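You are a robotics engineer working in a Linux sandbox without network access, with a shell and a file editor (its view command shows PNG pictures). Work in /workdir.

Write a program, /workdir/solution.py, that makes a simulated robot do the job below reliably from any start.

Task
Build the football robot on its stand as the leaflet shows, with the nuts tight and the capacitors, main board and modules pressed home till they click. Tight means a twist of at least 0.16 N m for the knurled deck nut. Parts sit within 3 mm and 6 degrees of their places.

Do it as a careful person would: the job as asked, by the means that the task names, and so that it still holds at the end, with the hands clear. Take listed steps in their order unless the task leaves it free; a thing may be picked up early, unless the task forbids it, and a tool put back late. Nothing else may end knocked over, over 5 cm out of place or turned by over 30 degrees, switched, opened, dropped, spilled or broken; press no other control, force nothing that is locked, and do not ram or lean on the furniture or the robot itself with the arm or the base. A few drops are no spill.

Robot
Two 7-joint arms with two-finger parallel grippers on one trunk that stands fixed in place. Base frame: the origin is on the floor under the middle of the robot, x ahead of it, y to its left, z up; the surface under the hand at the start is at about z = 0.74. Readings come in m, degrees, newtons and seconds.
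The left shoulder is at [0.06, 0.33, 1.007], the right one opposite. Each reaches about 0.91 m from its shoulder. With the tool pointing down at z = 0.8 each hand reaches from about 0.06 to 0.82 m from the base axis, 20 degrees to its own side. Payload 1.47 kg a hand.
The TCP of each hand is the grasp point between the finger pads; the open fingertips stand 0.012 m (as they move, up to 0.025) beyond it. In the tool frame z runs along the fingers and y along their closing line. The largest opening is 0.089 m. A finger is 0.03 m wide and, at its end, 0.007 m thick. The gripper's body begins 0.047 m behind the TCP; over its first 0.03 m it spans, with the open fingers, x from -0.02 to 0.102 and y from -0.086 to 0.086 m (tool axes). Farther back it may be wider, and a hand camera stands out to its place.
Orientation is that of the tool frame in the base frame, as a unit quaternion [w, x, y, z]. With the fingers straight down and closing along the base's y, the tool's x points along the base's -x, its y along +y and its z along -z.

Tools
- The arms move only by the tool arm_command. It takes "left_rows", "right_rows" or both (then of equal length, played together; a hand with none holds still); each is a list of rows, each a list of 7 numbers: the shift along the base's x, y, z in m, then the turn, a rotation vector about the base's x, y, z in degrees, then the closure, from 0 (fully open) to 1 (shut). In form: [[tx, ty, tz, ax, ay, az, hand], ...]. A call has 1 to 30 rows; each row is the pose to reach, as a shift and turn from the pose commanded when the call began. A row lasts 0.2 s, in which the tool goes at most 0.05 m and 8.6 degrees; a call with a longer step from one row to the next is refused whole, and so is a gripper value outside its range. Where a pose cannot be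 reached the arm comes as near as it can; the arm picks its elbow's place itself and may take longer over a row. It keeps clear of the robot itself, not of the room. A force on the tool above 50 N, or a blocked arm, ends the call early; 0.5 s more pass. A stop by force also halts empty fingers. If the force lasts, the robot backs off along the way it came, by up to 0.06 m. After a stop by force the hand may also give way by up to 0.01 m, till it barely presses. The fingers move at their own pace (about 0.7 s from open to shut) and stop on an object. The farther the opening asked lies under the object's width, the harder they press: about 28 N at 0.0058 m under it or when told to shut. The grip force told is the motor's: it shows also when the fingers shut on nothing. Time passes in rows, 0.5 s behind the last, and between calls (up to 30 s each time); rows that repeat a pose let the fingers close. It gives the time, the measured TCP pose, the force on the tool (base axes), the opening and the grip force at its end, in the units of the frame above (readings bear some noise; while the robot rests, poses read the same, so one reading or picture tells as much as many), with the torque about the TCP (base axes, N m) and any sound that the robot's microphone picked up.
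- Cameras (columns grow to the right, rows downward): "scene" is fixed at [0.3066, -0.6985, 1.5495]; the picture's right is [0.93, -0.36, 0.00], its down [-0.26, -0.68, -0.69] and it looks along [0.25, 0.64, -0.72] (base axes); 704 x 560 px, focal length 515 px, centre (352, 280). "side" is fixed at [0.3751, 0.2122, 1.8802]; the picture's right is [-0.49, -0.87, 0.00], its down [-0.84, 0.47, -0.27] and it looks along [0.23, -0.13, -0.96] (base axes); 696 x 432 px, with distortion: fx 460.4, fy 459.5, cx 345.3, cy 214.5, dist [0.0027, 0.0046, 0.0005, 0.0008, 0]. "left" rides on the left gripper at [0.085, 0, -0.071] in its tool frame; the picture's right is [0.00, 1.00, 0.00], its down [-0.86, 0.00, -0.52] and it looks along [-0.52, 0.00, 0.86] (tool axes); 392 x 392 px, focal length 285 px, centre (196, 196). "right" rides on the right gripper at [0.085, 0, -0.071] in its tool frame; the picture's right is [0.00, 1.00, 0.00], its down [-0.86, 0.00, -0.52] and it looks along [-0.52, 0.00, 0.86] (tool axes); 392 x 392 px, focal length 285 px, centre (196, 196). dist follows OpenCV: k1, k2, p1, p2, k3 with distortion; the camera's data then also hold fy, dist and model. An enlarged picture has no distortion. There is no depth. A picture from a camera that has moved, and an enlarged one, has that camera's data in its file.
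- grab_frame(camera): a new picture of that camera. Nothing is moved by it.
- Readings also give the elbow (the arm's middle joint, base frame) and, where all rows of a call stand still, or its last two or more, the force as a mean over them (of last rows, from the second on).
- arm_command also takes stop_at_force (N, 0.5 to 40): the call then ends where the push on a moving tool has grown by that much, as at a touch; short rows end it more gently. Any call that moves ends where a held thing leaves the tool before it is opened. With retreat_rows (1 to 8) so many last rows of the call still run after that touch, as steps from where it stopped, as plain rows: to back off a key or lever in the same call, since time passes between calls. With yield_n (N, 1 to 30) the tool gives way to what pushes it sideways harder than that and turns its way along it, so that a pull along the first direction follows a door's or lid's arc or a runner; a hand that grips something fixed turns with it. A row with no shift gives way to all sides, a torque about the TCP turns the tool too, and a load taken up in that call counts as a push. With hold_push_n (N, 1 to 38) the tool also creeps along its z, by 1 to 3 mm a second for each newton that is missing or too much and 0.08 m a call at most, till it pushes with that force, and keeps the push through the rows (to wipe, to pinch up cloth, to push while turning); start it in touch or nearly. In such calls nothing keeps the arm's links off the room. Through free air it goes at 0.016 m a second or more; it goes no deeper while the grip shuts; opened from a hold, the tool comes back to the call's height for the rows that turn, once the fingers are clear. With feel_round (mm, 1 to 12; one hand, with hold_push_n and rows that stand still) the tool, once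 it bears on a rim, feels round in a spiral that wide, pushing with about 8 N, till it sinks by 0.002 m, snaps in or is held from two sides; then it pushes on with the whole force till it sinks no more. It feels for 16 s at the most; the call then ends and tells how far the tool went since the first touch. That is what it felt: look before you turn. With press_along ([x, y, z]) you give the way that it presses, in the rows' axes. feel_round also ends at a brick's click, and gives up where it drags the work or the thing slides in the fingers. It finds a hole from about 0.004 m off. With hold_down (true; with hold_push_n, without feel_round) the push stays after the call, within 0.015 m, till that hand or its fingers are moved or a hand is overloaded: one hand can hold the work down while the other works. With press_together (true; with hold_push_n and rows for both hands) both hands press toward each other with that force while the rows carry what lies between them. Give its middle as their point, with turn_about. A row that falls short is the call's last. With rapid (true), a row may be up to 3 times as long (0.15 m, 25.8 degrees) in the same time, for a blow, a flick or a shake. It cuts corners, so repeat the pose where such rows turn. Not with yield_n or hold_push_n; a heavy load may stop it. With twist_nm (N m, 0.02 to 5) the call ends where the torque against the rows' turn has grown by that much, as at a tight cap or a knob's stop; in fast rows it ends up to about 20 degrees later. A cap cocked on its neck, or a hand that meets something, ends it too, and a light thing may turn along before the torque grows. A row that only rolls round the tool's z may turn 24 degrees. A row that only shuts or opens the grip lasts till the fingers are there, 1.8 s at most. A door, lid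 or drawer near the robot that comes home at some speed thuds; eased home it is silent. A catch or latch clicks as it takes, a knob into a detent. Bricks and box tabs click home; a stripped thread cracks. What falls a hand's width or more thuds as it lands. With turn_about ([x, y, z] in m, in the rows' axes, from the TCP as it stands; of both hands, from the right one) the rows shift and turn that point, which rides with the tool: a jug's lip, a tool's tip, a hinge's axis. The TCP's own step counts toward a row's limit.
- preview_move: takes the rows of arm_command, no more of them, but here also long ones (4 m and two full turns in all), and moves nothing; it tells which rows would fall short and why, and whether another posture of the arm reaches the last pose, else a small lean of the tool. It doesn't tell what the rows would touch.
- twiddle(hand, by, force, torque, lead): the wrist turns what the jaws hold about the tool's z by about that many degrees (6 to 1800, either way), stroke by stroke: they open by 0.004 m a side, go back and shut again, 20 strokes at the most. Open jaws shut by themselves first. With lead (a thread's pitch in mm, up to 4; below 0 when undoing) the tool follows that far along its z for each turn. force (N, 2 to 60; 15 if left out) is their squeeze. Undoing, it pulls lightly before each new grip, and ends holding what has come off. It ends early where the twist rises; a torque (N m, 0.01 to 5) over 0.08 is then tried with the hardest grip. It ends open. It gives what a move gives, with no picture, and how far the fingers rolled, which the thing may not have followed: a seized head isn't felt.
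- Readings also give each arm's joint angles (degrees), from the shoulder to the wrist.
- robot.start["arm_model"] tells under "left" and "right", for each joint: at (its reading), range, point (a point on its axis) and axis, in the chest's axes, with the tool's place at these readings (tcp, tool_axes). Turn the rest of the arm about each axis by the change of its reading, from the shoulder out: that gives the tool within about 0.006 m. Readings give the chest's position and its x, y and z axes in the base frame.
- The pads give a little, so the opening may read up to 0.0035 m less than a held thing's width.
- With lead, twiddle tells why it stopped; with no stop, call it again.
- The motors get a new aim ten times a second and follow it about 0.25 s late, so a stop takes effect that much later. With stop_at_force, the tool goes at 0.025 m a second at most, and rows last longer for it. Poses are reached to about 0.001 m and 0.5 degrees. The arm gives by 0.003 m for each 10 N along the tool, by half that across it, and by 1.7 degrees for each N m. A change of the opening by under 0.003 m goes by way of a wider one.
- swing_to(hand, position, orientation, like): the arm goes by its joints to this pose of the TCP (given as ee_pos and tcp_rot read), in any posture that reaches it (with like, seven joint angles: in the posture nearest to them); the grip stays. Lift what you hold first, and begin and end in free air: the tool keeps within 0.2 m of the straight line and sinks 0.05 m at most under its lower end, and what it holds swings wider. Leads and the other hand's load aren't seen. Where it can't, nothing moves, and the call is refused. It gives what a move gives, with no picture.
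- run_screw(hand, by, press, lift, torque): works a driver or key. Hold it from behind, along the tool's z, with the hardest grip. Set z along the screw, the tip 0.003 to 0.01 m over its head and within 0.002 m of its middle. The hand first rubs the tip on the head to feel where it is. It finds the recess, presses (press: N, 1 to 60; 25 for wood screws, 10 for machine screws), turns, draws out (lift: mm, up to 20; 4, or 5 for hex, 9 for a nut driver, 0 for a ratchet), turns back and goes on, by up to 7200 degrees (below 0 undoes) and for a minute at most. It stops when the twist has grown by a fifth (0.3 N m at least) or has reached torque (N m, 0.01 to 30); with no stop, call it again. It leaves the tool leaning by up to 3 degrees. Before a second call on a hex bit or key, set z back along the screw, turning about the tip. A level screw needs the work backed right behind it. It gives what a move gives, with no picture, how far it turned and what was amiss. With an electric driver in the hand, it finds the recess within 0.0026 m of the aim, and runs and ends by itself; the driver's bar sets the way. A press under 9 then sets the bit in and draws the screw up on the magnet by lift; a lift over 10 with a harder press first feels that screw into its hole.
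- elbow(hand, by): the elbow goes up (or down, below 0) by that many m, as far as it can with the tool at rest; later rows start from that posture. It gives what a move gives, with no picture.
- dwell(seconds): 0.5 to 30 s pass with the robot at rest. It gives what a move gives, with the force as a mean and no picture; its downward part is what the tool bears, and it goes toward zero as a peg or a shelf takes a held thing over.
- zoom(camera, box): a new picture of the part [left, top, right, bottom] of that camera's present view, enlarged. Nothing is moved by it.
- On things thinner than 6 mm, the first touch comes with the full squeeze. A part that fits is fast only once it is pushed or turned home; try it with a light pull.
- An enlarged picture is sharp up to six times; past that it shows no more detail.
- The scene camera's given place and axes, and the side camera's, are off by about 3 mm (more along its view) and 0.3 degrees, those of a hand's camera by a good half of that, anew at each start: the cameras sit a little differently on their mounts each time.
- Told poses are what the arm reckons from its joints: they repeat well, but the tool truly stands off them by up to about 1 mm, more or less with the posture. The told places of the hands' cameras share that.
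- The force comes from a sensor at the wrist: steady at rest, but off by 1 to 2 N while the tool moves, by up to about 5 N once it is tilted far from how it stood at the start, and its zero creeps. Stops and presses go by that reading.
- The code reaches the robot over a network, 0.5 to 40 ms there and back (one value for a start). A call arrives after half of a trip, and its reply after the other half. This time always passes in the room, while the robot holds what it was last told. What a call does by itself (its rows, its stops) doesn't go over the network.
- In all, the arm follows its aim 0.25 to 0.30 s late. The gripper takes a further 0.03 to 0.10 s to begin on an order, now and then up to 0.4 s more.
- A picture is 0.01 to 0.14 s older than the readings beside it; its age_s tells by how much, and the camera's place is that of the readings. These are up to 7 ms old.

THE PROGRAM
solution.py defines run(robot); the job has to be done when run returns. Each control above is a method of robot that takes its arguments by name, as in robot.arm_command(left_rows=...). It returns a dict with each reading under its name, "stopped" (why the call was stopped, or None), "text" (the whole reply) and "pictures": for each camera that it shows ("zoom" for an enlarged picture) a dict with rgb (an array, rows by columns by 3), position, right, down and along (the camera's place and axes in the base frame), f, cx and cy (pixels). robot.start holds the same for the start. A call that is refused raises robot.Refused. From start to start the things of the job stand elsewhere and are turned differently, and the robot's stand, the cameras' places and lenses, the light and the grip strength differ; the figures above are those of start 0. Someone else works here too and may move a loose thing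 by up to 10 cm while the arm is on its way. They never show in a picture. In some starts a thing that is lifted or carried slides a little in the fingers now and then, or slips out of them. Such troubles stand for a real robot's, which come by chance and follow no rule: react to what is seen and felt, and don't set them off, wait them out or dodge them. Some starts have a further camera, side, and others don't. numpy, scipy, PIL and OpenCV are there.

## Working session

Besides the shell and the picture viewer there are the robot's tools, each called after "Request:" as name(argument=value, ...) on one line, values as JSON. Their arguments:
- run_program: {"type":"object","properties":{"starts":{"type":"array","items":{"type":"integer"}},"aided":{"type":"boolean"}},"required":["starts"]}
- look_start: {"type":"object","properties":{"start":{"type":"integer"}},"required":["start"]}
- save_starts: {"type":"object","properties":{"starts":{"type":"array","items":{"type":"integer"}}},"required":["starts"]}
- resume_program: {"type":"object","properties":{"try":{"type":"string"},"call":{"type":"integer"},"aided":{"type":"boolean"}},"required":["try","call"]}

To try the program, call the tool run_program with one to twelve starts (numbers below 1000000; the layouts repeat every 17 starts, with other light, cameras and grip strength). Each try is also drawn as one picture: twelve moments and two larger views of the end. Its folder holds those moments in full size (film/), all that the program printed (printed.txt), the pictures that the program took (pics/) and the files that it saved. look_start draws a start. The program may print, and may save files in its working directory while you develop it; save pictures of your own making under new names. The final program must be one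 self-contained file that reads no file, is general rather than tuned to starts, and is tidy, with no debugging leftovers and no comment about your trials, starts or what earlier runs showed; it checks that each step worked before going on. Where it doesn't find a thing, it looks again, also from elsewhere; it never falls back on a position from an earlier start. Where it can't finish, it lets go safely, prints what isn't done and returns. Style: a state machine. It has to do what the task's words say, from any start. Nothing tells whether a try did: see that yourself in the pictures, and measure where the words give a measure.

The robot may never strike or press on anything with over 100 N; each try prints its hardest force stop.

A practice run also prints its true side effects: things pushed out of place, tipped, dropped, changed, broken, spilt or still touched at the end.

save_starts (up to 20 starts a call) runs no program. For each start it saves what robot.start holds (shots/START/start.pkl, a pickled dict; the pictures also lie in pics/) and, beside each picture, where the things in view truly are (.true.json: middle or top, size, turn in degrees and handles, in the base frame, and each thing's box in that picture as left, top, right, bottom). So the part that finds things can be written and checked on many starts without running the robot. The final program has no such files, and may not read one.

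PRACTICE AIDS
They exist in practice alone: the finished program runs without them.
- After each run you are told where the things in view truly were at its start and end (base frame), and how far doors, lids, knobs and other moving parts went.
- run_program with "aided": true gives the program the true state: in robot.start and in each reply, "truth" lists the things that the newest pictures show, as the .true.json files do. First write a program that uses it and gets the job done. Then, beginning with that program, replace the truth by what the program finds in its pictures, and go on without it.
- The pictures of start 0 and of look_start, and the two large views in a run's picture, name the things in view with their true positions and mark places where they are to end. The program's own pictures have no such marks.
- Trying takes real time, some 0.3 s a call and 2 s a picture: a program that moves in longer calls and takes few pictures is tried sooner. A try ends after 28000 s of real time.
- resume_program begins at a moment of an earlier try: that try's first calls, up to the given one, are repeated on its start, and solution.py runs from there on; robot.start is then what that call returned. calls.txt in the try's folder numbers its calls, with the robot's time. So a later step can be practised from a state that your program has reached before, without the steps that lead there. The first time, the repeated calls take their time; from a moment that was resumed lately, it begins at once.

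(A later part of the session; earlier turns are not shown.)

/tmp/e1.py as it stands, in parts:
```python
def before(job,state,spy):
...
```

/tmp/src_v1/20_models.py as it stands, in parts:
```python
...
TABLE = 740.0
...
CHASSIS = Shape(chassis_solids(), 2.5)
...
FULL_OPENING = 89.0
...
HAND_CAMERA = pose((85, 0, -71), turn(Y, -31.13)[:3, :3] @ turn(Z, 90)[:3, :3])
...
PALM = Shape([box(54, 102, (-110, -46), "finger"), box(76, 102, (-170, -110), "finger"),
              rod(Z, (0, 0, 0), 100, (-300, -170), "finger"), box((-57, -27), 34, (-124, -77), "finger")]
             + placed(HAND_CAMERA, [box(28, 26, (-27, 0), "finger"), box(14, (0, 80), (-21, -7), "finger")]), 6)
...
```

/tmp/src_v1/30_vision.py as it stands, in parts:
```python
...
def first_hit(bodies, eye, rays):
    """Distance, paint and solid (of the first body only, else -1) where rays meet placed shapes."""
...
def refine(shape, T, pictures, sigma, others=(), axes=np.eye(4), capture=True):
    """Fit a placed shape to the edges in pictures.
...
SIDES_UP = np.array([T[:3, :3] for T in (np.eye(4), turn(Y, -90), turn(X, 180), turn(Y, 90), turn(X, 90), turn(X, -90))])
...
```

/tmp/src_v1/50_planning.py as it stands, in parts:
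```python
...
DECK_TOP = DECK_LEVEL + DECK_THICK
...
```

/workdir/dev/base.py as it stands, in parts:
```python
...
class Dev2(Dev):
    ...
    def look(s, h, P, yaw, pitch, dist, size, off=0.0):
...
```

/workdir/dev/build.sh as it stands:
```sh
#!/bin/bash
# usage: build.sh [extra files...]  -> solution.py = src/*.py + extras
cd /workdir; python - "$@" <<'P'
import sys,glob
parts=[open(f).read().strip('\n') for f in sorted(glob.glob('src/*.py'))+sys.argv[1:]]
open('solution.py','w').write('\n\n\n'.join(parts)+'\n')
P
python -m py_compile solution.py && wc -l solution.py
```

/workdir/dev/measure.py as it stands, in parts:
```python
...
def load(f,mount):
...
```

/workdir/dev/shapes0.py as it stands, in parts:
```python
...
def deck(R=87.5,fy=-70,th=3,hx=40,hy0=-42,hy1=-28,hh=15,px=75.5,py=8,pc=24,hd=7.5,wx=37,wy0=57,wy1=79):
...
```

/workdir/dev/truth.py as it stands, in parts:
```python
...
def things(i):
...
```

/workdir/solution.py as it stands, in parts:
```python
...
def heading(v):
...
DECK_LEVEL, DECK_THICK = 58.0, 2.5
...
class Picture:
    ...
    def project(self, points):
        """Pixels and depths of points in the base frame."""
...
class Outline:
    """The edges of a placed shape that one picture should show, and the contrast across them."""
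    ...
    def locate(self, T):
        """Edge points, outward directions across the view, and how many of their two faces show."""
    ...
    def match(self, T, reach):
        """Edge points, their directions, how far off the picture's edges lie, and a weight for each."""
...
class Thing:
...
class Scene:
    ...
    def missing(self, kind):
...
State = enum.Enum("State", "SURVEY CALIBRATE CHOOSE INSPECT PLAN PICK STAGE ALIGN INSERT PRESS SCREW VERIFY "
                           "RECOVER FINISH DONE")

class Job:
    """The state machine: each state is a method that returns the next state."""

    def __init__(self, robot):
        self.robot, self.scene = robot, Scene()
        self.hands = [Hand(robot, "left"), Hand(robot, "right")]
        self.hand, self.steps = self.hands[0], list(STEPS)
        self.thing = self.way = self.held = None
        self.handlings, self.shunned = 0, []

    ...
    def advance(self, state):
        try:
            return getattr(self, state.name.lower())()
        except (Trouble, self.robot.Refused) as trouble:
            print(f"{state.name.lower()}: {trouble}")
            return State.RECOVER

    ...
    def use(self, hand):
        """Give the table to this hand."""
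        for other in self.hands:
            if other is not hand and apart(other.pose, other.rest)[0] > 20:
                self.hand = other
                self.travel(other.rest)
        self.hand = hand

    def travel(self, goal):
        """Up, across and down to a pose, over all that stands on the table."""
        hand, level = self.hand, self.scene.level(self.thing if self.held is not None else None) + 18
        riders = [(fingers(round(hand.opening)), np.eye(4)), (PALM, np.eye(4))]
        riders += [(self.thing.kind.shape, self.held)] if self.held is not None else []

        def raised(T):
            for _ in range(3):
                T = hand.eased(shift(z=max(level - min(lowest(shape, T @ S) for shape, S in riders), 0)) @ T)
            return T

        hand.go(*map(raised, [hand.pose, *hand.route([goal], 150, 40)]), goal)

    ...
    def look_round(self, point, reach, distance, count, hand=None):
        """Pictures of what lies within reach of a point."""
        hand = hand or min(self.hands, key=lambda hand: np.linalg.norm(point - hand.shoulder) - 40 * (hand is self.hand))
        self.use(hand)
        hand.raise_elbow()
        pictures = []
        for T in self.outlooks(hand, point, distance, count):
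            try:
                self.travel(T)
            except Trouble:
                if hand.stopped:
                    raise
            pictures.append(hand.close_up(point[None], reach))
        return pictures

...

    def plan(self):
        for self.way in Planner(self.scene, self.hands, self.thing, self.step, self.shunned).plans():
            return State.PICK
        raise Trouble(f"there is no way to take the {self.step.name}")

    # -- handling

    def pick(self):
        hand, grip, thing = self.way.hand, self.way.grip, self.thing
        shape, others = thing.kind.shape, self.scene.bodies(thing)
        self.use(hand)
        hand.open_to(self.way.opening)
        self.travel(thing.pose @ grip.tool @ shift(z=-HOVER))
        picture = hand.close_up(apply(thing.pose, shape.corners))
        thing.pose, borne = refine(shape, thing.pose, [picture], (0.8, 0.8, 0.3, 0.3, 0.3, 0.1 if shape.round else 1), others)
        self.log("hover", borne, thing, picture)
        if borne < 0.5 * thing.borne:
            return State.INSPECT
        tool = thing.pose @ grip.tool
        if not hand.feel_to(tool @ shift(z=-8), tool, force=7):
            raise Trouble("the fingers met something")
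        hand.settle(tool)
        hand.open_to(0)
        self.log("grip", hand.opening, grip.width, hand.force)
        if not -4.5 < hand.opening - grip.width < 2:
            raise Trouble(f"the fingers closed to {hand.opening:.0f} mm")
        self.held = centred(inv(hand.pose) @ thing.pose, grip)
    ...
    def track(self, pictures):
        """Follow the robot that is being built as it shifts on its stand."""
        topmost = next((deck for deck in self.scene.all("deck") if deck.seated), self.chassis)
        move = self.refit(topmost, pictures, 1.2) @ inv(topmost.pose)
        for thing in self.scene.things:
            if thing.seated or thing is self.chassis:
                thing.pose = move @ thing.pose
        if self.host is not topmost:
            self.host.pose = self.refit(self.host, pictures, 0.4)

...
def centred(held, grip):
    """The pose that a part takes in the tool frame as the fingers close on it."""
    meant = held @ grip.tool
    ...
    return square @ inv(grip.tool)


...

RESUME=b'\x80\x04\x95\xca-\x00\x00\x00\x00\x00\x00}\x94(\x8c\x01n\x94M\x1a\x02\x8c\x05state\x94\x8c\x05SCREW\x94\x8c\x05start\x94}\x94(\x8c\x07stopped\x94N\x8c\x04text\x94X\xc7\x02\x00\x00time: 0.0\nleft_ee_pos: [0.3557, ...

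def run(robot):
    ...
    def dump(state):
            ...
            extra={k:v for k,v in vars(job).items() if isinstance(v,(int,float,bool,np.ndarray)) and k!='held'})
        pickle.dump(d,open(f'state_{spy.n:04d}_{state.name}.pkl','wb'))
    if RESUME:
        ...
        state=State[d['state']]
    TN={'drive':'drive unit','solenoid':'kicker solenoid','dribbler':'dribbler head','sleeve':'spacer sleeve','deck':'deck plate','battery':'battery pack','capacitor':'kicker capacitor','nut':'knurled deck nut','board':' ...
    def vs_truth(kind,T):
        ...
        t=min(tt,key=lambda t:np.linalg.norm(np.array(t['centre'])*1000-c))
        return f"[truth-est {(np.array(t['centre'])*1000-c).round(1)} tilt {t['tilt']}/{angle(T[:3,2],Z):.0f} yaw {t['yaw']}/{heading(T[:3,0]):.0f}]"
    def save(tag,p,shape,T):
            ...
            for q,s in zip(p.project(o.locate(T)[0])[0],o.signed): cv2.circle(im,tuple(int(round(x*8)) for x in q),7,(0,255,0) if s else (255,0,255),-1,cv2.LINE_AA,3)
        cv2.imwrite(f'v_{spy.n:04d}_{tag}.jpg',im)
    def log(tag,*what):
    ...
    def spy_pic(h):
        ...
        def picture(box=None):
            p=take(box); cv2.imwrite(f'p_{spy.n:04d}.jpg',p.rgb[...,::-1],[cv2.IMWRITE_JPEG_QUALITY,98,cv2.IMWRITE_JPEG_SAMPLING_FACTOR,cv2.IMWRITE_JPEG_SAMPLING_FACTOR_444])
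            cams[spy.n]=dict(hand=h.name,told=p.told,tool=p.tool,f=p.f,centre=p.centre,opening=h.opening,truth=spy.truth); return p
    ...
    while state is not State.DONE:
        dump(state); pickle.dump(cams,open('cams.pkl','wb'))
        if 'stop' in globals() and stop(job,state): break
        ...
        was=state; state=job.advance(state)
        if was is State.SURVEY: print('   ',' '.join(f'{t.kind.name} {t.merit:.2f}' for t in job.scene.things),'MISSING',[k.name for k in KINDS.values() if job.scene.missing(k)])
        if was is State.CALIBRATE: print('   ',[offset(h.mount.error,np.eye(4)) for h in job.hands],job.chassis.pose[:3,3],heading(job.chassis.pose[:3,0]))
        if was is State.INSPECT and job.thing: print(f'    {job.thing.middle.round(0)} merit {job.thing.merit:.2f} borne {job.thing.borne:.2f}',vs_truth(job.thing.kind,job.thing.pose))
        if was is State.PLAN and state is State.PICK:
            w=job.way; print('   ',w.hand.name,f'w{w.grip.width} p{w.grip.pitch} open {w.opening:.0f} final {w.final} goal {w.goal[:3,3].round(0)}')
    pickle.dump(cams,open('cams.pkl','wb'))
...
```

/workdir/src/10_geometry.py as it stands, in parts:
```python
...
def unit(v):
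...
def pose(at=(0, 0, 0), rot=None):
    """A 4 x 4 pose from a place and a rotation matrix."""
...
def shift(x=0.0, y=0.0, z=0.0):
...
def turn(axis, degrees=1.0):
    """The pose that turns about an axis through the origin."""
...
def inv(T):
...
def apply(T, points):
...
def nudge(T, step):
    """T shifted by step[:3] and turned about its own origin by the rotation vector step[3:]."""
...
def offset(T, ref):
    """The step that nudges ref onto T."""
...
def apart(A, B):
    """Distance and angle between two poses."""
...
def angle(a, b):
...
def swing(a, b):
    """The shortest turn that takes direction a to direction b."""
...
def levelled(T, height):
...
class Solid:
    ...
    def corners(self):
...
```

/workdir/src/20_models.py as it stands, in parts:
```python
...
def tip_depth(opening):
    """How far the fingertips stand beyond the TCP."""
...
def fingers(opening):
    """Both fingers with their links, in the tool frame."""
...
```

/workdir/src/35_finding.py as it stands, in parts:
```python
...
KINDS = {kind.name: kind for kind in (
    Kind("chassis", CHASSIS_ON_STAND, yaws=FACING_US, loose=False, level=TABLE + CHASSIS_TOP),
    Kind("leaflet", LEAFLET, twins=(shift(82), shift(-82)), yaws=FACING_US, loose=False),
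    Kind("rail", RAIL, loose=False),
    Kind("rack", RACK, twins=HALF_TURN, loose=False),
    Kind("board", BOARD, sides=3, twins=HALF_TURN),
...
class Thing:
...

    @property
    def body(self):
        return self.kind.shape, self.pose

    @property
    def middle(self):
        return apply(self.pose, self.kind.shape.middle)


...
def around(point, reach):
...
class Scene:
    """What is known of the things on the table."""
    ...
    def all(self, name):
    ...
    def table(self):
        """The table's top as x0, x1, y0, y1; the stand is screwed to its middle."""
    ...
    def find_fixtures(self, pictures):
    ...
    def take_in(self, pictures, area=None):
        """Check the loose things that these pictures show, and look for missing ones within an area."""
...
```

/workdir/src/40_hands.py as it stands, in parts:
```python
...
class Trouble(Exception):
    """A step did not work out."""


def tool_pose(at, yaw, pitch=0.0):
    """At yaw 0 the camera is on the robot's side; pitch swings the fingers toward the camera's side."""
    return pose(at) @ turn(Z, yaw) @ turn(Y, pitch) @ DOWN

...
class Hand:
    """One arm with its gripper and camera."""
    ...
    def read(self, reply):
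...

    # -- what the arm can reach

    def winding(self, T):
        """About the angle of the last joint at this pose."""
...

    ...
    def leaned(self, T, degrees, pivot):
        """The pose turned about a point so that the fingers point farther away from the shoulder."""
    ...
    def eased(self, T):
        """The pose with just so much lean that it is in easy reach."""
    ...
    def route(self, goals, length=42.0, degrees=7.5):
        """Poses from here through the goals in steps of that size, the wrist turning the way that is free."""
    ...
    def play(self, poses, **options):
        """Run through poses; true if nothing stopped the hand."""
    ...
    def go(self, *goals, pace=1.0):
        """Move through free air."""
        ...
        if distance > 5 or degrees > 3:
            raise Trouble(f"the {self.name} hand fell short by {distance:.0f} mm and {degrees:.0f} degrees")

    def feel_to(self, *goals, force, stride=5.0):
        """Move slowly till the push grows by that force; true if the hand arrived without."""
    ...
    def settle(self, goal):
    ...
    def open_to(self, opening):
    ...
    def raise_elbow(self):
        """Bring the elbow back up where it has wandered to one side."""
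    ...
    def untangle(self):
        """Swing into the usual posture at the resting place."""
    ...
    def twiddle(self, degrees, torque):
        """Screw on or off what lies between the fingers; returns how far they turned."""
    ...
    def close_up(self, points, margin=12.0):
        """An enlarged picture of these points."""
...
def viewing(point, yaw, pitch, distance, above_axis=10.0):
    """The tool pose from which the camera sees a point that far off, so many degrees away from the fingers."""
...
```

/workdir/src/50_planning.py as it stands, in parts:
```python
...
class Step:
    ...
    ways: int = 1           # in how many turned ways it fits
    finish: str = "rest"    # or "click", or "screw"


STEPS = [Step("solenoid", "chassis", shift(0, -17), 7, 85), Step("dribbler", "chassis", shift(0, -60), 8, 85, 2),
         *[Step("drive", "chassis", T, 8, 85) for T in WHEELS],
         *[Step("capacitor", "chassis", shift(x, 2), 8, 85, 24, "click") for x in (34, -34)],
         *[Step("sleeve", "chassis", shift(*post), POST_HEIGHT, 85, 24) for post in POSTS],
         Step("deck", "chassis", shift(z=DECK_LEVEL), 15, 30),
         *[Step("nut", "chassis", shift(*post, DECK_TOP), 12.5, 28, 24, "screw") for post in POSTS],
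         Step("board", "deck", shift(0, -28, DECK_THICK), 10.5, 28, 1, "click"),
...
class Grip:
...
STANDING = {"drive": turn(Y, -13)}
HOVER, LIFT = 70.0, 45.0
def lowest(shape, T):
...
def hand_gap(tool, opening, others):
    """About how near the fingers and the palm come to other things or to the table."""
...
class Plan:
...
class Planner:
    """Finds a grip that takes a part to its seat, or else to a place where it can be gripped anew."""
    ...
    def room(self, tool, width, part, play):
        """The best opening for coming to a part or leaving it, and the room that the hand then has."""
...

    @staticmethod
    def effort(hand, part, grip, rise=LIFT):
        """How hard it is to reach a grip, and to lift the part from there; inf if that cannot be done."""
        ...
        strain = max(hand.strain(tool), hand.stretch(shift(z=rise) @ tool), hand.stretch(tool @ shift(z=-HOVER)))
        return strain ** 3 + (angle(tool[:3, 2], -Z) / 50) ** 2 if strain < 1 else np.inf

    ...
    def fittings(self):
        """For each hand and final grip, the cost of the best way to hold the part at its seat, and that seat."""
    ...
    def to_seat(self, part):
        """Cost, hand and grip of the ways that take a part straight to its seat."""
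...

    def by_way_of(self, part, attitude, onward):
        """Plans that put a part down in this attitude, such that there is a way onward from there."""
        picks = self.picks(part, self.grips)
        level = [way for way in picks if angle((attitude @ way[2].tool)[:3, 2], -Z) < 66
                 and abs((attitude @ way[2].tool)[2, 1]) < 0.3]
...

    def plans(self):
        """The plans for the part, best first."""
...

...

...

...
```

```bash
cd /workdir && python - <<'E'
p='src/50_planning.py'; s=open(p).read()
s=s.replace('''    @staticmethod
    def effort(hand, part, grip, rise=LIFT):''','''    def effort(self, hand, part, grip, rise=LIFT):''')
s=s.replace('''        return strain ** 3 + (angle(tool[:3, 2], -Z) / 50) ** 2 if strain < 1 else np.inf''','''        failures = sum(max(1 - apart(tool, T)[1] / 50, 0) for other, T in self.shunned
                       if other is hand and apart(tool, T)[0] < 30)
        return strain ** 3 + (angle(tool[:3, 2], -Z) / 50) ** 2 + 0.6 * failures if strain < 1 else np.inf''')
s=s.replace('''    def by_way_of(self, part, attitude, onward):
        """Plans that put a part down in this attitude, such that there is a way onward from there."""
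        picks = self.picks(part, self.grips)
''','''    def by_way_of(self, picks, attitude, onward):
        """Ways to put the part down in this attitude from one of the picks, such that there is a way onward."""
''')
a=s.index('    def plans(self):')
s=s[:a]+'''    def plan(self):
        """The best plan for the part as it lies, if there is any."""
        part, standing = self.thing.pose, STANDING.get(self.step.name, np.eye(4))

        def plan(hand, grip, goal, final):
            return Plan(hand, grip, self.room(part @ grip.tool, grip.width, part, (16, 10, 6))[0], goal, final)

        def to_stand(goal):
            return self.picks(goal, [grip for grip in self.grips if angle((standing @ grip.tool)[:3, 2], -Z) < 55])

        for _, hand, grip in self.to_seat(part):
            return plan(hand, grip, self.fittings[hand, grip][1], True)
        picks = self.picks(part, self.grips)
        for attitude, onward in ((standing, self.to_seat), (pose(rot=part[:3, :3]), to_stand)):
            for _, hand, grip, goal in self.by_way_of(picks, attitude, onward):
                return plan(hand, grip, goal, False)
        return None

    def put_down(self, hand, grip):
        """A plan for freeing the hand of the part that it holds in this grip, if there is any."""
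        attitudes = [STANDING.get(self.step.name, np.eye(4))] + [pose(rot=side) for side in SIDES_UP[1:]]
        for attitude, onward in itertools.product(attitudes, (self.to_seat, lambda goal: [(0,)])):
            for _, _, _, goal in self.by_way_of([(0, hand, grip)], attitude, onward):
                return Plan(hand, grip, grip.width, goal, False)
        return None
'''
s=s.replace('''    finish: str = "rest"    # or "click", or "screw"
''','''    finish: str = "rest"    # or "click", or "screw"

    def __str__(self):
        return {"rest": "fit the {}", "click": "press the {} home", "screw": "screw the {} tight"}[self.finish].format(self.name)
''')
open(p,'w').write(s)
E
cat > src/60_job.py <<'E'
# ---------------------------------------------------------------- the job

State = enum.Enum("State", "SURVEY CALIBRATE CHOOSE INSPECT PLAN PICK STAGE ALIGN INSERT PRESS SCREW VERIFY REVIEW "
                           "RECOVER FINISH DONE")
PATIENCE = 14       # how often a state may come up for one step
TWIST = 0.24        # N m, with a margin over what counts as tight
OVERVIEW = (46, 0, 346, 300)


def centred(held, grip):
    """The pose that a part takes in the tool frame as the fingers close on it."""
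    meant = held @ grip.tool
    square = pose(meant[:3, 3] * [1, 0, 1]) @ swing(meant[:3, 1], Y) @ pose(rot=meant[:3, :3])
    return square @ inv(grip.tool)


class Job:
    """The state machine: each state is a method that returns the next state."""

    def __init__(self, robot):
        self.scene, self.hands = Scene(), [Hand(robot, "left"), Hand(robot, "right")]
        self.hand, self.calibrated = self.hands[0], False
        self.thing = self.place = None      # the part in hand or next in turn, and where to look for it
        self.way = self.held = None         # the plan for it, and its pose in the tool frame while it is held
        self.fast = False                   # whether it has clicked home or been screwed tight
        self.visits, self.shunned = collections.Counter(), []

    def run(self):
        state = State.SURVEY
        while state is not State.DONE:
            state = self.advance(state)

    def advance(self, state):
        self.visits[self.step, state] += 1
        if self.visits[self.step, state] > PATIENCE:
            state = State.FINISH
        try:
            return getattr(self, state.name.lower())()
        except Exception as trouble:
            print(f"{state.name.lower()}: {trouble}")
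            self.log("trouble", trouble)
            return State.DONE if state is State.FINISH else State.RECOVER

    @property
    def steps(self):
        """The steps that are still to do."""
        return [step for step in STEPS if not any(thing.seated is step for thing in self.scene.things)]

    @property
    def step(self):
        return next(iter(self.steps), None)

    @property
    def chassis(self):
        return self.scene.all("chassis")[0]

    def seat(self, step, near):
        """The pose that a step's part is to have: of those that fit, the nearest to a given one."""
        seat = self.scene.all(step.host)[0].pose @ step.seat
        return min((seat @ turn(Z, 360 * k / step.ways) for k in range(step.ways)), key=lambda T: apart(T, near)[1])

    def tries(self, state):
        return self.visits[self.step, state]

    # -- getting about

    def use(self, hand):
        """Give the table to this hand."""
        if hand is not self.hand:
            self.park()
        self.hand = hand

    def park(self):
        if apart(self.hand.pose, self.hand.rest)[0] > 20:
            try:
                self.travel(self.hand.rest)
            except OutOfReach:
                self.hand.untangle()

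    def travel(self, goal):
        """Up, across and down to a pose, over all that stands on the table."""
        hand, level = self.hand, self.scene.level(self.thing if self.held is not None else None) + 18
        riders = [(fingers(round(hand.opening)), np.eye(4)), (PALM, np.eye(4))]
        riders += [(self.thing.kind.shape, self.held)] if self.held is not None else []

        def raised(T):
            for _ in range(3):
                T = hand.eased(shift(z=max(level - min(lowest(shape, T @ S) for shape, S in riders), 0)) @ T)
            return T

        hand.go(*map(raised, [hand.pose, *hand.route([goal], 150, 40)]), goal)

    def outlooks(self, hand, point, distance, count):
        """Poses from which the hand's camera sees a point from well different sides; they vary from look to look."""
        options, level, bodies, rng = [], self.scene.level() + 15, self.scene.bodies(), self.scene.rng
        tall = [thing.body for thing in self.scene.things if np.linalg.norm(thing.middle - point) > 0.6 * thing.kind.shape.radius]
        for yaw, pitch, lean in itertools.product(np.arange(rng.uniform(0, 20), 360, 20), (-24, -12, 6), (0, 15, 30, 45)):
            T = hand.leaned(viewing(point, yaw, pitch, distance), lean, point)
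            eye = (T @ HAND_CAMERA)[:3, 3]
            slant, strain = angle(eye - point, Z), hand.strain(T)
            if strain < 0.9 and slant < 60 and lowest(fingers(89), T) > level:
                hidden = first_hit(tall, eye, unit(point - eye)[None])[0][0] < distance - 25
                cost = 0.4 * strain ** 2 + abs(slant - 36) / 40 + lean / 100 + hidden + rng.uniform(0, 0.15)
                options.append((cost, eye - point, T))
        chosen = []
        while options and len(chosen) < count:
            best = min(range(len(options)), key=lambda k: options[k][0]
                       - sum(min(angle(options[k][1], sight), 60) for _, sight, _ in chosen) / 30)
            option = options.pop(best)
            if hand_gap(option[2], FULL_OPENING, bodies) > 20:
                chosen.append(option)
        return sorted((T for _, _, T in chosen), key=lambda T: hand.winding(T) * np.sign(-hand.winding(hand.pose)))

    def look_round(self, point, reach, distance, count, hand=None):
        """Pictures of what lies within reach of a point."""
        hand = hand or min(self.hands, key=lambda hand: np.linalg.norm(point - hand.shoulder) - 40 * (hand is self.hand))
        self.use(hand)
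        hand.raise_elbow()
        if hand.opening < 20:
            hand.open_to(FULL_OPENING)
        pictures = []
        for T in self.outlooks(hand, point, distance, count):
            with contextlib.suppress(OutOfReach):
                self.travel(T)
            pictures.append(hand.close_up(point[None], reach))
        return pictures

    # -- finding things

    def survey(self):
        """Sweep the table with each hand's camera, by another path each time."""
        pictures, sweep = [], sum(count for (_, state), count in self.visits.items() if state is State.SURVEY) - 1
        for hand in self.hands:
            self.use(hand)
            hand.open_to(FULL_OPENING)
            for k, y in enumerate((560, 455, 325, 195, 65)):
                x, lean = ((480, 10), (570, -1))[(k + sweep) % 2]
                camera = shift(x, (y - 20 * (sweep % 3)) * hand.side, 1185) @ turn(Y, -lean) @ tool_pose((0, 0, 0), 90 * hand.side, 17)
                with contextlib.suppress(OutOfReach):
                    self.travel(camera @ shift(*-HAND_CAMERA[:3, 3]))
                pictures += [hand.picture((0, 0, 236, 236)), hand.picture((156, 0, 392, 236))]
            if hand is self.hands[0] and not self.scene.all("leaflet"):
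                self.travel(tool_pose((540 - 15 * (sweep % 3), -10, 1120), 0, -30))
                pictures.append(hand.picture())
        self.scene.find_fixtures(pictures)
        if not self.scene.all("chassis"):
            return State.SURVEY
        self.scene.take_in(pictures)
        return State.CHOOSE if self.calibrated else State.CALIBRATE

    def calibrate(self):
        """Find how each hand's camera sits, and where exactly the chassis stands."""
        poses = []
        for hand in self.hands[::-1]:
            middle = self.chassis.pose[:3, 3]
            pictures = self.look_round(middle, 105, 280, 4, hand) + self.look_round(middle, 105, 420, 1, hand)
            poses.append(calibrate(hand.mount, pictures, *self.chassis.body))
        if max(apart(*poses)) > 3:
            raise Trouble("the two cameras disagree on the chassis")
        self.chassis.pose, self.calibrated = nudge(poses[0], offset(poses[1], poses[0]) / 2), True
        return State.CHOOSE

    def loose(self):
        return [thing for thing in self.scene.all(self.step.name) if not thing.seated]

    def choose(self):
        self.way = None
        if not self.steps:
            return State.FINISH
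        if not self.loose():
            return State.SURVEY if self.tries(State.SURVEY) < 4 else State.FINISH
        seat = self.seat(self.step, np.eye(4))[:3, 3]
        self.place = min((thing.middle for thing in self.loose()), key=lambda place: np.linalg.norm(place - seat) - 20 * place[2]
                         + 900 * sum(np.linalg.norm(T[:3, 3] - place) < 45 for hand, T in self.shunned if hand is None))
        return State.INSPECT

    def inspect(self):
        """Look closely at the part; where it is not there, look wider."""
        for reach, distance in ((KINDS[self.step.name].shape.radius + 45, 270), (190, 400)):
            self.scene.take_in(self.look_round(self.place, reach, distance, 3), around(self.place, reach))
            near = [thing for thing in self.loose() if np.linalg.norm(thing.middle - self.place) < reach - 20]
            if near:
                self.thing = min(near, key=lambda thing: np.linalg.norm(thing.middle - self.place))
                well_seen = distance < 300 and np.linalg.norm(self.thing.middle - self.place) < 30
                self.place = self.thing.middle
                return State.PLAN if well_seen else State.INSPECT
        return State.SURVEY if self.tries(State.SURVEY) < 4 else State.CHOOSE

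    def planner(self):
        return Planner(self.scene, self.hands, self.thing, self.step, self.shunned)

    def plan(self):
        self.way = self.planner().plan()
        if self.way is None:
            self.shunned.append((None, pose(self.place)))
            return State.CHOOSE
        return State.PICK

    # -- handling

    def pick(self):
        hand, grip, thing = self.way.hand, self.way.grip, self.thing
        shape, others = thing.kind.shape, self.scene.bodies(thing)
        self.use(hand)
        hand.open_to(self.way.opening)
        self.travel(thing.pose @ grip.tool @ shift(z=-HOVER))
        picture = hand.close_up(apply(thing.pose, shape.corners))
        thing.pose, borne = refine(shape, thing.pose, [picture], (0.8, 0.8, 0.3, 0.3, 0.3, 0.1 if shape.round else 1), others)
        self.log("hover", borne, thing, picture)
        if borne < (0.5 if self.tries(State.PICK) < 5 else 0.25) * thing.borne:
            return State.INSPECT
        tool = thing.pose @ grip.tool
        if not hand.feel_to(tool @ shift(z=-8), tool, force=7):
            raise Trouble(f"the fingers met something on their way to the {thing.kind.name}")
        hand.settle(tool)
        hand.open_to(0)
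        self.log("grip", hand.opening, grip.width, hand.force)
        if not -3 < hand.opening - grip.width < 2:
            raise Trouble(f"the fingers closed to {hand.opening:.0f} mm on the {thing.kind.name}")
        self.held = centred(inv(hand.pose) @ thing.pose, grip)
        if not hand.feel_to(shift(z=12) @ hand.pose, force=14):
            raise Trouble(f"the {thing.kind.name} does not come up")
        hand.go(shift(z=LIFT - 12) @ hand.pose, pace=0.4)
        self.check_hold()
        return State.ALIGN if self.way.final else State.STAGE

    def holds(self):
        return self.held is not None and self.hand.opening > max(self.way.grip.width - 9, 5)

    def check_hold(self):
        """See that the part is still in the fingers, and how it sits there."""
        hand, thing, shape = self.hand, self.thing, self.thing.kind.shape
        if not self.holds():
            raise Trouble(f"the {thing.kind.name} has slipped out")
        picture = hand.close_up(apply(hand.pose @ self.held, shape.corners), 8)

        def fit(T, *sigma):
            return refine(shape, T, [picture], (*sigma, 0.1 if shape.round else 0.5), self.scene.bodies(thing), picture.tool)

        T, borne = fit(picture.tool @ self.held, 0.7, 0.4, 0.4, 0.4, 1.5)
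        slides = [fit(picture.tool @ shift(z=down) @ self.held, 2, 0.4, 2.5, 0.5, 5) for down in (0, 5)]
        slid, borne_slid = max(slides, key=lambda fit: fit[1])
        self.log("held", borne, offset(inv(picture.tool) @ T, self.held), borne_slid, offset(inv(picture.tool) @ slid, self.held), hand.opening, (picture, shape, T))
        if borne_slid > 1.12 * borne + 0.03:
            T, borne = fit(slid, 0.7, 0.4, 0.7, 0.4, 1.5)
            self.log("SLID", borne, (picture, shape, T))
        self.held, thing.pose = inv(picture.tool) @ T, T
        if borne < 0.2:
            raise Trouble(f"the {thing.kind.name} does not sit in the fingers as it should")
        return picture

    def let_go(self, extra):
        hand = self.hand
        self.thing.pose, self.held = hand.pose @ self.held, None
        self.place = self.thing.middle
        hand.open_to(hand.opening + extra)
        hand.go(hand.pose @ shift(z=-HOVER), pace=0.4)

    def stage(self):
        """Put the part down on the table, to grip it anew."""
        hand, goal = self.hand, self.way.goal
        self.travel(shift(z=25) @ goal @ inv(self.held))
        with contextlib.suppress(Trouble):
            self.check_hold()
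        rests = not hand.feel_to(shift(z=-8) @ goal @ inv(self.held), force=4, stride=2)
        self.log("staged", rests, hand.force, lowest(self.thing.kind.shape, hand.pose @ self.held))
        self.let_go(10)
        return State.INSPECT

    def refit(self, thing, pictures, width):
        """The level pose of the chassis or of a fitted part, as these pictures show it."""
        shape = CHASSIS if thing is self.chassis else thing.kind.shape
        lean, spin = (1.0, 1.5) if thing.kind.name == "deck" else (0.1, 0.8)
        sigma = width, width, 0.35, lean, lean, spin * width
        T, borne = refine(shape, thing.pose, pictures, sigma, self.scene.bodies(thing))
        self.log(thing.kind.name, borne, offset(T, thing.pose), (pictures[-1], shape, T))
        return levelled(T, thing.pose[2, 3]) if borne > 0.25 else thing.pose

    def track(self, pictures, width):
        """Follow the robot that is being built as it shifts on its stand."""
        topmost = next((deck for deck in self.scene.all("deck") if deck.seated), self.chassis)
        move = self.refit(topmost, pictures, width) @ inv(topmost.pose)
        for thing in self.scene.things:
            if thing.seated or thing is self.chassis:
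                thing.pose = move @ thing.pose
        for board in self.scene.all("board"):
            if board.seated:
                board.pose = self.refit(board, pictures, 0.4)

    def align(self):
        """Bring the part over its seat, and see the two together."""
        hand, step = self.hand, self.step
        self.travel(shift(z=step.rise) @ self.way.goal @ inv(self.held))
        self.check_hold()
        home = self.way.goal @ inv(self.held)
        if max(apart(home, self.way.goal @ self.way.grip.tool)) > 3:
            if hand.strain(home) > 1 or hand_gap(home, hand.opening + 5, self.scene.bodies(self.thing)) < 0.3:
                raise Trouble(f"the {step.name} has slid too far to be fitted")
        if step.rise > step.entry + 20:
            hand.go(shift(z=step.rise) @ home, pace=0.4)
        if not hand.feel_to(shift(z=step.entry + 8) @ home, force=8):
            raise Trouble(f"the {step.name} met something above its seat")
        self.track([self.check_hold(), hand.picture(OVERVIEW)], 1.0)
        self.way.goal = self.seat(step, self.way.goal)
        return State.INSERT

    def height(self):
        """How high the held part is over its seat, less what the arm's push accounts for."""
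        return (self.hand.pose @ self.held)[2, 3] - self.way.goal[2, 3]

    def insert(self):
        hand, step = self.hand, self.step
        home, enough = self.way.goal @ inv(self.held), 2.5 if step.finish == "rest" else step.entry - 2
        hand.settle(shift(z=step.entry + 4) @ home)
        hand.heard.clear()
        self.log("over", self.height(), offset(hand.pose, home))
        hand.feel_to(shift(z=-3) @ home, force=5, stride=1.5)
        self.log("down", self.height(), offset(hand.pose, home), hand.force, bool(hand.stopped), hand.heard, hand.elbow.round())
        for radius in (3, 3)[:1 + (step.entry > 20)]:
            if self.holds() and self.height() > enough:
                hand.play([hand.pose] * 3, hold_push_n=12, feel_round=radius, press_along=[0, 0, -1])
                self.log("felt", self.height(), offset(hand.pose, home), hand.force, hand.text)
        if not self.holds() or self.height() > enough:
            raise Trouble(f"the {step.name} does not go in")
        self.fast = False
        if step.finish == "rest":
            self.let_go(5)
        return {"rest": State.VERIFY, "click": State.PRESS, "screw": State.SCREW}[step.finish]

    def press(self):
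        """Press the part home: as it is held, or else with the shut fingertips."""
        hand, shape = self.hand, self.thing.kind.shape
        if not hand.clicked:
            hand.feel_to(shift(z=-18) @ hand.pose, force=15, stride=1.5)
        self.log("pressed", self.height(), hand.force, hand.stopped, hand.heard)
        self.let_go(5)
        if not hand.clicked:
            top = shift(z=shape.corners[:, 2].max()) @ self.way.goal @ pose(rot=self.way.grip.tool[:3, :3]) @ shift(z=-tip_depth(0))
            hand.open_to(0)
            hand.go(shift(z=self.step.entry + 6) @ top, pace=0.4)
            hand.feel_to(shift(z=-25) @ top, force=32, stride=1.5)
            self.log("tips", offset(hand.pose, top), hand.force, hand.stopped, hand.heard)
            hand.go(shift(z=HOVER) @ top, pace=0.4)
            hand.open_to(self.way.opening)
        self.fast = hand.clicked
        return State.VERIFY

    def screw(self):
        """Run the nut down till it is tight; where it binds too soon, take it off again."""
        hand, grip = self.hand, self.way.grip
        square, turned = self.way.goal @ grip.tool, 0
        start = shift(z=self.height()) @ square
        self.thing.pose, self.held = self.way.goal, None
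        if max(apart(hand.pose, start)) > 1.5:
            hand.open_to(grip.width + 8)
            hand.settle(start)
        while turned < 3600:
            turned += hand.twiddle(1800, TWIST)
            self.log("twiddle", turned, hand.pose[2, 3] - square[2, 3], hand.text)
            if hand.stopped:
                break
        self.fast = "torque asked" in str(hand.stopped) and turned > 1400
        if not self.fast:
            for _ in range(4):
                hand.twiddle(-1800, 2 * TWIST)
                self.log("undo", hand.pose[2, 3] - square[2, 3], hand.opening, hand.text)
                if hand.stopped:
                    break
            hand.open_to(grip.width + 10)
        hand.go(hand.pose @ shift(z=-HOVER), pace=0.4)
        return State.VERIFY

    # -- checking

    def sits(self, thing, step, pictures, width):
        """Whether these pictures show a part in its seat."""
        shape, seat = thing.kind.shape, self.seat(step, thing.pose)
        sigma = width, width, width, 2 * width, 2 * width, 0.1 if shape.round else 2 * width
        T, borne = refine(shape, seat, pictures, sigma, self.scene.bodies(thing))
        distance, degrees = apart(T, seat)
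        self.log("sits", thing.kind.name, borne, offset(T, seat), (pictures[-1], shape, T))
        good = borne > 0.3 and distance < 2.4 and degrees < 4.5
        thing.pose = levelled(T, seat[2, 3]) if good else T
        return good

    def verify(self):
        """See that the part is in its seat: from where the hand is, or in doubt from all round."""
        step, thing = self.step, self.thing
        thing.pose, pictures = self.way.goal, [self.hand.picture(OVERVIEW)]
        if step.finish == "screw" or not self.sits(thing, step, pictures, 1.0):
            thing.pose, pictures = self.way.goal, self.look_round(self.chassis.pose[:3, 3] + 40 * Z, 105, 290, 3, self.hand)
            self.track(pictures, 1.5)
            if not self.sits(thing, step, pictures, 1.5) and not self.fast:
                raise Trouble(f"the {step.name} is not in its seat")
        if step.finish != "rest" and not self.fast and self.tries(State.VERIFY) < 3:
            raise Trouble(f"the {step.name} is not fast")
        thing.seated, self.shunned, self.way = step, [], None
        return State.REVIEW if self.step is None or self.step.name == "deck" else State.CHOOSE

    def review(self):
        """Look the robot over: a part that has left its seat has to be fitted again."""
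        covered = any(deck.seated for deck in self.scene.all("deck"))
        parts = [thing for thing in self.scene.things if thing.seated and thing.seated.finish == "rest"
                 and (not covered or thing.kind.name == "battery")]
        for _ in range(2):
            pictures = self.look_round(self.chassis.pose[:3, 3] + 40 * Z, 105, 290, 4)
            self.track(pictures, 1.5)
            parts = [thing for thing in parts if not self.sits(thing, thing.seated, pictures, 1.5)]
            if not parts:
                break
        for thing in parts:
            print(f"review: the {thing.kind.name} has left its seat")
            thing.seated = None
        return State.CHOOSE

    # -- setbacks and the end

    def recover(self):
        """Get the hand free, and choose where to go on."""
        hand, way = self.hand, self.way
        hand.open_to(0 if self.held is not None else hand.opening + 8 * (hand.closure > 0.99))
        if way:
            self.shunned.append((way.hand, (self.thing.pose if self.held is None else way.goal) @ way.grip.tool))
        if self.holds():
            hand.go(shift(z=max(way.goal[2, 3] + self.step.rise - (hand.pose @ self.held)[2, 3], 3)) @ hand.pose, pace=0.3)
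            if way.final and self.tries(State.ALIGN) % 3:
                return State.ALIGN
            self.way = self.planner().put_down(hand, Grip(inv(self.held), way.grip.width, 0, False))
            if self.way and self.tries(State.RECOVER) < PATIENCE - 2:
                return State.STAGE
            self.way = way
            return State.FINISH
        if self.held is not None:
            self.place = np.r_[apply(hand.pose @ self.held, self.thing.kind.shape.middle)[:2], TABLE + 20]
            self.held = None
            self.scene.things.remove(self.thing)
        if lowest(fingers(round(hand.opening)), hand.pose) < self.scene.level():
            with contextlib.suppress(OutOfReach):
                hand.go(hand.pose @ shift(z=-45), pace=0.4)
        if self.tries(State.RECOVER) % 3 == 0:
            self.park()
            hand.untangle()
        self.way = None
        return State.SURVEY if not self.calibrated else State.INSPECT if way else State.CHOOSE

    def finish(self):
        """Let go of what is still held, take the hands away, and tell what is not done."""
        for step in self.steps:
            print(f"not done: {step}")
        if self.holds():
            self.hand.feel_to(shift(z=-200) @ self.hand.pose, force=4)
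            self.let_go(10)
        self.park()
        return State.DONE

    def log(self, *what):
        pass


def run(robot):
    Job(robot).run()
E
python - <<'E'
p='/workdir/src/40_hands.py'; s=open(p).read()
s=s.replace('''    """A step did not work out."""
''','''    """A step did not work out."""


class OutOfReach(Trouble):
    """An arm did not get to where it was sent."""
''')
s=s.replace('raise Trouble(f"the {self.name} hand fell short','raise OutOfReach(f"the {self.name} hand fell short')
s=s.replace('''    # -- what the arm can reach
''','''    @property
    def clicked(self):
        return any("snap" in sound or "click" in sound for sound in self.heard)

    # -- what the arm can reach
''')
open(p,'w').write(s)
E
```

```text
(no output)
```

```bash
cd /workdir && python - <<'E'
p='src/50_planning.py'; s=open(p).read()
s=s.replace('''Step("nut", "chassis", shift(*post, DECK_TOP), 12.5''','''Step("nut", "deck", shift(*post, DECK_THICK), 12.5''')
open(p,'w').write(s)
p='src/60_job.py'; s=open(p).read()
s=s.replace('self.hand, self.calibrated = self.hands[0], False','self.hand, self.calibrated = self.hands[1], False')
s=s.replace('''        self.held = centred(inv(hand.pose) @ thing.pose, grip)
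        if not hand.feel_to(shift(z=12) @ hand.pose, force=14):
            raise Trouble(f"the {thing.kind.name} does not come up")
        hand.go(shift(z=LIFT - 12) @ hand.pose, pace=0.4)
        self.check_hold()
        return State.ALIGN if self.way.final else State.STAGE
''','''        self.held = centred(inv(hand.pose) @ thing.pose, grip)
        self.lift(LIFT)
        self.check_hold()
        return State.ALIGN if self.way.final else State.STAGE

    def lift(self, height):
        """Lift the held part straight up; if it is stuck, leave it."""
        start = self.hand.pose
        if not self.hand.feel_to(shift(z=height) @ start, force=14) and self.holds():
            self.hand.feel_to(start, force=18)
            self.let_go(6)
            raise Trouble(f"the {self.thing.kind.name} does not come up")
''')
s=s.replace('''        if not hand.clicked:
            hand.feel_to(shift(z=-18) @ hand.pose, force=15, stride=1.5)
        self.log("pressed", self.height(), hand.force, hand.stopped, hand.heard)
        self.let_go(5)
        if not hand.clicked:
            top = shift(z=shape.corners[:, 2].max()) @ self.way.goal @ pose(rot=self.way.grip.tool[:3, :3]) @ shift(z=-tip_depth(0))
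            hand.open_to(0)
            hand.go(shift(z=self.step.entry + 6) @ top, pace=0.4)
''','''        if self.held is not None:
            if not hand.clicked:
                hand.feel_to(shift(z=-18) @ hand.pose, force=15, stride=1.5)
            self.log("pressed", self.height(), hand.force, hand.stopped, hand.heard)
            self.let_go(5)
        if not hand.clicked:
            top = self.way.goal @ pose(shape.corners[:, 2].max() * Z, self.way.grip.tool[:3, :3]) @ shift(z=-tip_depth(0))
            hand.open_to(0)
            self.travel(shift(z=self.step.entry + 8) @ top)
''')
s=s.replace('''        if not self.fast:
            for _ in range(4):
                hand.twiddle(-1800, 2 * TWIST)
                self.log("undo", hand.pose[2, 3] - square[2, 3], hand.opening, hand.text)
                if hand.stopped:
                    break
            hand.open_to(grip.width + 10)
        hand.go(hand.pose @ shift(z=-HOVER), pace=0.4)
        return State.VERIFY
''','''        if self.fast:
            hand.go(hand.pose @ shift(z=-HOVER), pace=0.4)
            return State.VERIFY
        for _ in range(3):
            hand.twiddle(-1800, 2 * TWIST)
            self.log("undo", hand.pose[2, 3] - square[2, 3], hand.opening, hand.text)
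            if hand.stopped:
                break
        self.held = inv(grip.tool)
        raise Trouble("the nut does not run down")
''')
a=s.index('    def sits('); b=s.index('    def review(')
s=s[:a]+'''    def sits(self, thing, step, pictures, width):
        """Whether these pictures show a part in its seat."""
        shape, seat = thing.kind.shape, self.seat(step, thing.pose)
        sigma = width, width, width, 2 * width, 2 * width, 0.1 if shape.round else 2 * width
        T, thing.borne = refine(shape, seat, pictures, sigma, self.scene.bodies(thing))
        distance, degrees = apart(T, seat)
        self.log("sits", thing.kind.name, thing.borne, offset(T, seat), (pictures[-1], shape, T))
        good = thing.borne > 0.3 and distance < 2.4 and degrees < 4.5
        thing.pose = levelled(T, seat[2, 3]) if good else T
        return good

    def look_over(self, count, hand=None):
        """Pictures of the robot from all round, and its pose by them."""
        pictures = self.look_round(self.chassis.pose[:3, 3] + 40 * Z, 105, 290, count, hand)
        self.track(pictures, 1.5)
        return pictures

    def verify(self):
        """See that the part is in its seat: from where the hand is, or in doubt from all round."""
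        step, thing = self.step, self.thing
        thing.pose = self.way.goal
        if step.finish == "screw" or not self.sits(thing, step, [self.hand.picture(OVERVIEW)], 1.0):
            thing.pose = self.way.goal
            if not self.sits(thing, step, self.look_over(3, self.hand), 1.5):
                if not self.fast:
                    print(f"verify: the {step.name} is not in its seat")
                    self.place = thing.middle
                    return State.PLAN if thing.borne > 0.4 else State.INSPECT
                thing.pose = self.seat(step, thing.pose)
        if step.finish == "click" and not self.fast:
            print(f"verify: the {step.name} has not been heard to click")
            if self.tries(State.PRESS) < 3:
                self.way.goal = thing.pose
                return State.PRESS
        thing.seated, self.shunned, self.way = step, [], None
        return State.REVIEW if self.step is None or self.step.name == "deck" else State.CHOOSE

'''+s[b:]
s=s.replace('''            pictures = self.look_round(self.chassis.pose[:3, 3] + 40 * Z, 105, 290, 4)
            self.track(pictures, 1.5)
            parts = [''','''            pictures = self.look_over(3)
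            parts = [''')
s=s.replace('''            hand.go(shift(z=max(way.goal[2, 3] + self.step.rise - (hand.pose @ self.held)[2, 3], 3)) @ hand.pose, pace=0.3)
''','''            self.lift(max(self.step.rise - self.height(), 3) if way.final else 20)
''')
s=s.replace('''"""How high the held part is over its seat, less what the arm's push accounts for."""''','''"""How high the held part is over the place where it is to be let go."""''')
open(p,'w').write(s)
E
cat > dev/x_dev.py <<'E'
def run(robot):
    import pickle, time, os, json, re, traceback
    np.set_printoptions(precision=2,suppress=True,linewidth=200)
    RESUME=globals().get('RESUME'); spent={}; cams={}; out_file=open('log.txt','w')
    def say(*a): print(*a,file=out_file,flush=True)
    class Spy:
        Refused=robot.Refused; n=0; start=dict(robot.start); last=robot.start
        def __getattr__(s,name):
            def f(**k):
                s.n+=1
                t=time.time(); r=getattr(robot,name)(**k); spent[name]=spent.get(name,0)+time.time()-t
                if 'left_ee_pos' in r: s.last=r
                s.truth=r.get('truth') or s.truth
                for l in r['text'].split('\n'):
                    if l.startswith('heard') or (l.startswith('stopped') and 'as much as was asked' not in l): say('      !',s.n,l[:230])
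                return r
            return f
    spy=Spy(); spy.truth=[]
    if RESUME:
        d=pickle.loads(RESUME); spy.start=d['start']; spy.n=d['n']
    job=Job(spy); state=State.SURVEY
    def dump(state):
        sc=job.scene; w=job.way
        d=dict(n=spy.n,state=state.name,start={k:v for k,v in spy.start.items() if k not in('pictures','truth')},last={k:v for k,v in spy.last.items() if k not in('pictures','truth')},
            things=[(t.kind.name,t.pose,t.borne,t.merit,t.seated and STEPS.index(t.seated)+1) for t in sc.things],thing=sc.things.index(job.thing) if job.thing in sc.things else None,
            mounts=[h.mount.error for h in job.hands],closure=[h.closure for h in job.hands],heard=[h.heard for h in job.hands],hand=job.hands.index(job.hand),held=job.held,
            way=w and (job.hands.index(w.hand),(w.grip.tool,w.grip.width,w.grip.pitch,w.grip.final),w.opening,w.goal,w.final),step=job.step and STEPS.index(job.step),
            extra={k:v for k,v in vars(job).items() if isinstance(v,(int,float,bool,np.ndarray,np.bool_)) and k!='held'})
        pickle.dump(d,open(f'state_{spy.n:04d}_{state.name}.pkl','wb'))
    if RESUME:
        sc=job.scene; sc.things=[Thing(KINDS[n],T,b,m,STEPS[k-1] if k else None) for n,T,b,m,k in d['things']]; job.thing=None if d['thing'] is None else sc.things[d['thing']]
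        for h,m,c,he in zip(job.hands,d['mounts'],d['closure'],d['heard']): h.mount.error=m; h.closure=c; h.read(d["last"]); h.aim=h.pose; h.heard=he
        job.hand=job.hands[d['hand']]; job.held=d['held']; spy.last=d['last']; vars(job).update(d['extra'])
        if d['way']: a,g,o,goal,fin=d['way']; job.way=Plan(job.hands[a],Grip(*g),o,goal,fin)
        state=State[d['state']]
    TN={'drive':'drive unit','solenoid':'kicker solenoid','dribbler':'dribbler head','sleeve':'spacer sleeve','deck':'deck plate','battery':'battery pack','capacitor':'kicker capacitor','nut':'knurled deck nut','board':'main board'}
    def vs_truth(kind,T):
        c=apply(T,kind.shape.middle); tt=[t for t in spy.truth if t['name']==TN.get(kind.name)]
        if not tt: return ''
        t=min(tt,key=lambda t:np.linalg.norm(np.array(t['centre'])*1000-c))
        return f"[truth-est {(np.array(t['centre'])*1000-c).round(1)} tilt {t['tilt']}/{angle(T[:3,2],Z):.0f} yaw {t['yaw']}/{heading(T[:3,0]):.0f}]"
    def save(tag,p,shape,T):
        im=np.ascontiguousarray(p.rgb[...,::-1]); o=Outline(p,shape,T,[t.body for t in job.scene.things if t.kind.shape is not shape and not (shape is CHASSIS and t.kind.name=='chassis')])
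        if len(o.index):
            for q,s in zip(p.project(o.locate(T)[0])[0],o.signed): cv2.circle(im,tuple(int(round(x*8)) for x in q),7,(0,255,0) if s else (255,0,255),-1,cv2.LINE_AA,3)
        cv2.imwrite(f'v_{spy.n:04d}_{tag}.jpg',im,[cv2.IMWRITE_JPEG_QUALITY,85])
    def log(tag,*what):
        out=[]
        for w in what:
            if isinstance(w,tuple) and isinstance(w[0],Picture): save(tag,*w)
            elif isinstance(w,Picture): save(tag,w,*job.thing.body)
            elif isinstance(w,Thing): out.append(vs_truth(w.kind,w.pose))
            elif isinstance(w,Exception): out.append(str(w)[:200] if isinstance(w,(Trouble,robot.Refused)) else 'BUG '+traceback.format_exc())
            elif isinstance(w,(float,np.floating)): out.append(f'{w:.2f}')
            elif isinstance(w,str): out.append(' '.join(l for l in w.split('\n') if not re.match(r'(left|right)[_ ](ee|tcp|wrist|mean|open|finger|joint|elbow)|chest|time:|stopped|heard',l)))
            else: out.append(str(w))
        say('    ',spy.n,tag,*out)
    job.log=log
    def spy_pic(h):
        take=h.picture
        def picture(box=None):
            p=take(box); cv2.imwrite(f'p_{spy.n:04d}.jpg',p.rgb[...,::-1],[cv2.IMWRITE_JPEG_QUALITY,96,cv2.IMWRITE_JPEG_SAMPLING_FACTOR,cv2.IMWRITE_JPEG_SAMPLING_FACTOR_444])
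            cams[spy.n]=dict(hand=h.name,told=p.told,tool=p.tool,f=p.f,centre=p.centre,opening=h.opening,truth=spy.truth); return p
        h.picture=picture
    for h in job.hands: spy_pic(h)
    t0=time.time()
    if 'before' in globals(): state=before(job,state,spy) or state
    while state is not State.DONE:
        dump(state)
        if 'stop' in globals() and stop(job,state): break
        say(spy.n,state.name,job.step.name if job.step else '',f't{time.time()-t0:.0f} r{spy.last["time"]:.0f}')
        was=state; state=job.advance(state)
        if was is State.SURVEY: say('   ',' '.join(f'{t.kind.name} {t.merit:.2f}' for t in job.scene.things),'MISSING',[k.name for k in KINDS.values() if job.scene.missing(k)])
        if was is State.CALIBRATE: say('   ',[offset(h.mount.error,np.eye(4)) for h in job.hands],job.chassis.pose[:3,3],heading(job.chassis.pose[:3,0]))
        if was is State.INSPECT and job.thing: say(f'    {job.thing.middle.round(0)} merit {job.thing.merit:.2f} borne {job.thing.borne:.2f}',vs_truth(job.thing.kind,job.thing.pose))
        if was is State.PLAN and state is State.PICK:
            w=job.way; say('   ',w.hand.name,f'w{w.grip.width} p{w.grip.pitch} open {w.opening:.0f} final {w.final} goal {w.goal[:3,3].round(0)}')
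        if was is State.REVIEW: say('    chassis',job.chassis.pose[:3,3],heading(job.chassis.pose[:3,0]))
    pickle.dump(cams,open('cams.pkl','wb'))
    print('calls',spy.n,'real',round(time.time()-t0),{k:round(v) for k,v in spent.items()},'cpu',round(time.process_time()),'left',len(job.steps))
E
python dev/mk.py && python -m pyflakes solution.py 2>/dev/null | head; python - <<'E'
import pickle,sys
sys.path.insert(0,'/workdir')
import solution as S
class R: start=pickle.load(open('/workdir/shots/0/start.pkl','rb'))
j=S.Job(R); print(j.step,len(j.steps),[str(s) for s in j.steps][-6:])
E
ls -la runs/015_start0/pics | head -5; du -sh runs/015_start0 runs/015_start0/pics
```

```text
2002 solution.py
fit the solenoid 19 ['screw the nut tight', 'screw the nut tight', 'press the board home', 'press the gyro home', 'press the radio home', 'fit the battery']
total 9316
drwxr-xr-x 2 agent agent   4096 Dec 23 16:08 .
drwxr-xr-x 4 agent agent  12288 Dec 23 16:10 ..
-rw-r--r-- 1 agent agent    202 Jan  1  1970 599_zoom.json
-rw-r--r-- 1 agent agent 168163 Jan  1  1970 599_zoom.png
19M	runs/015_start0
```

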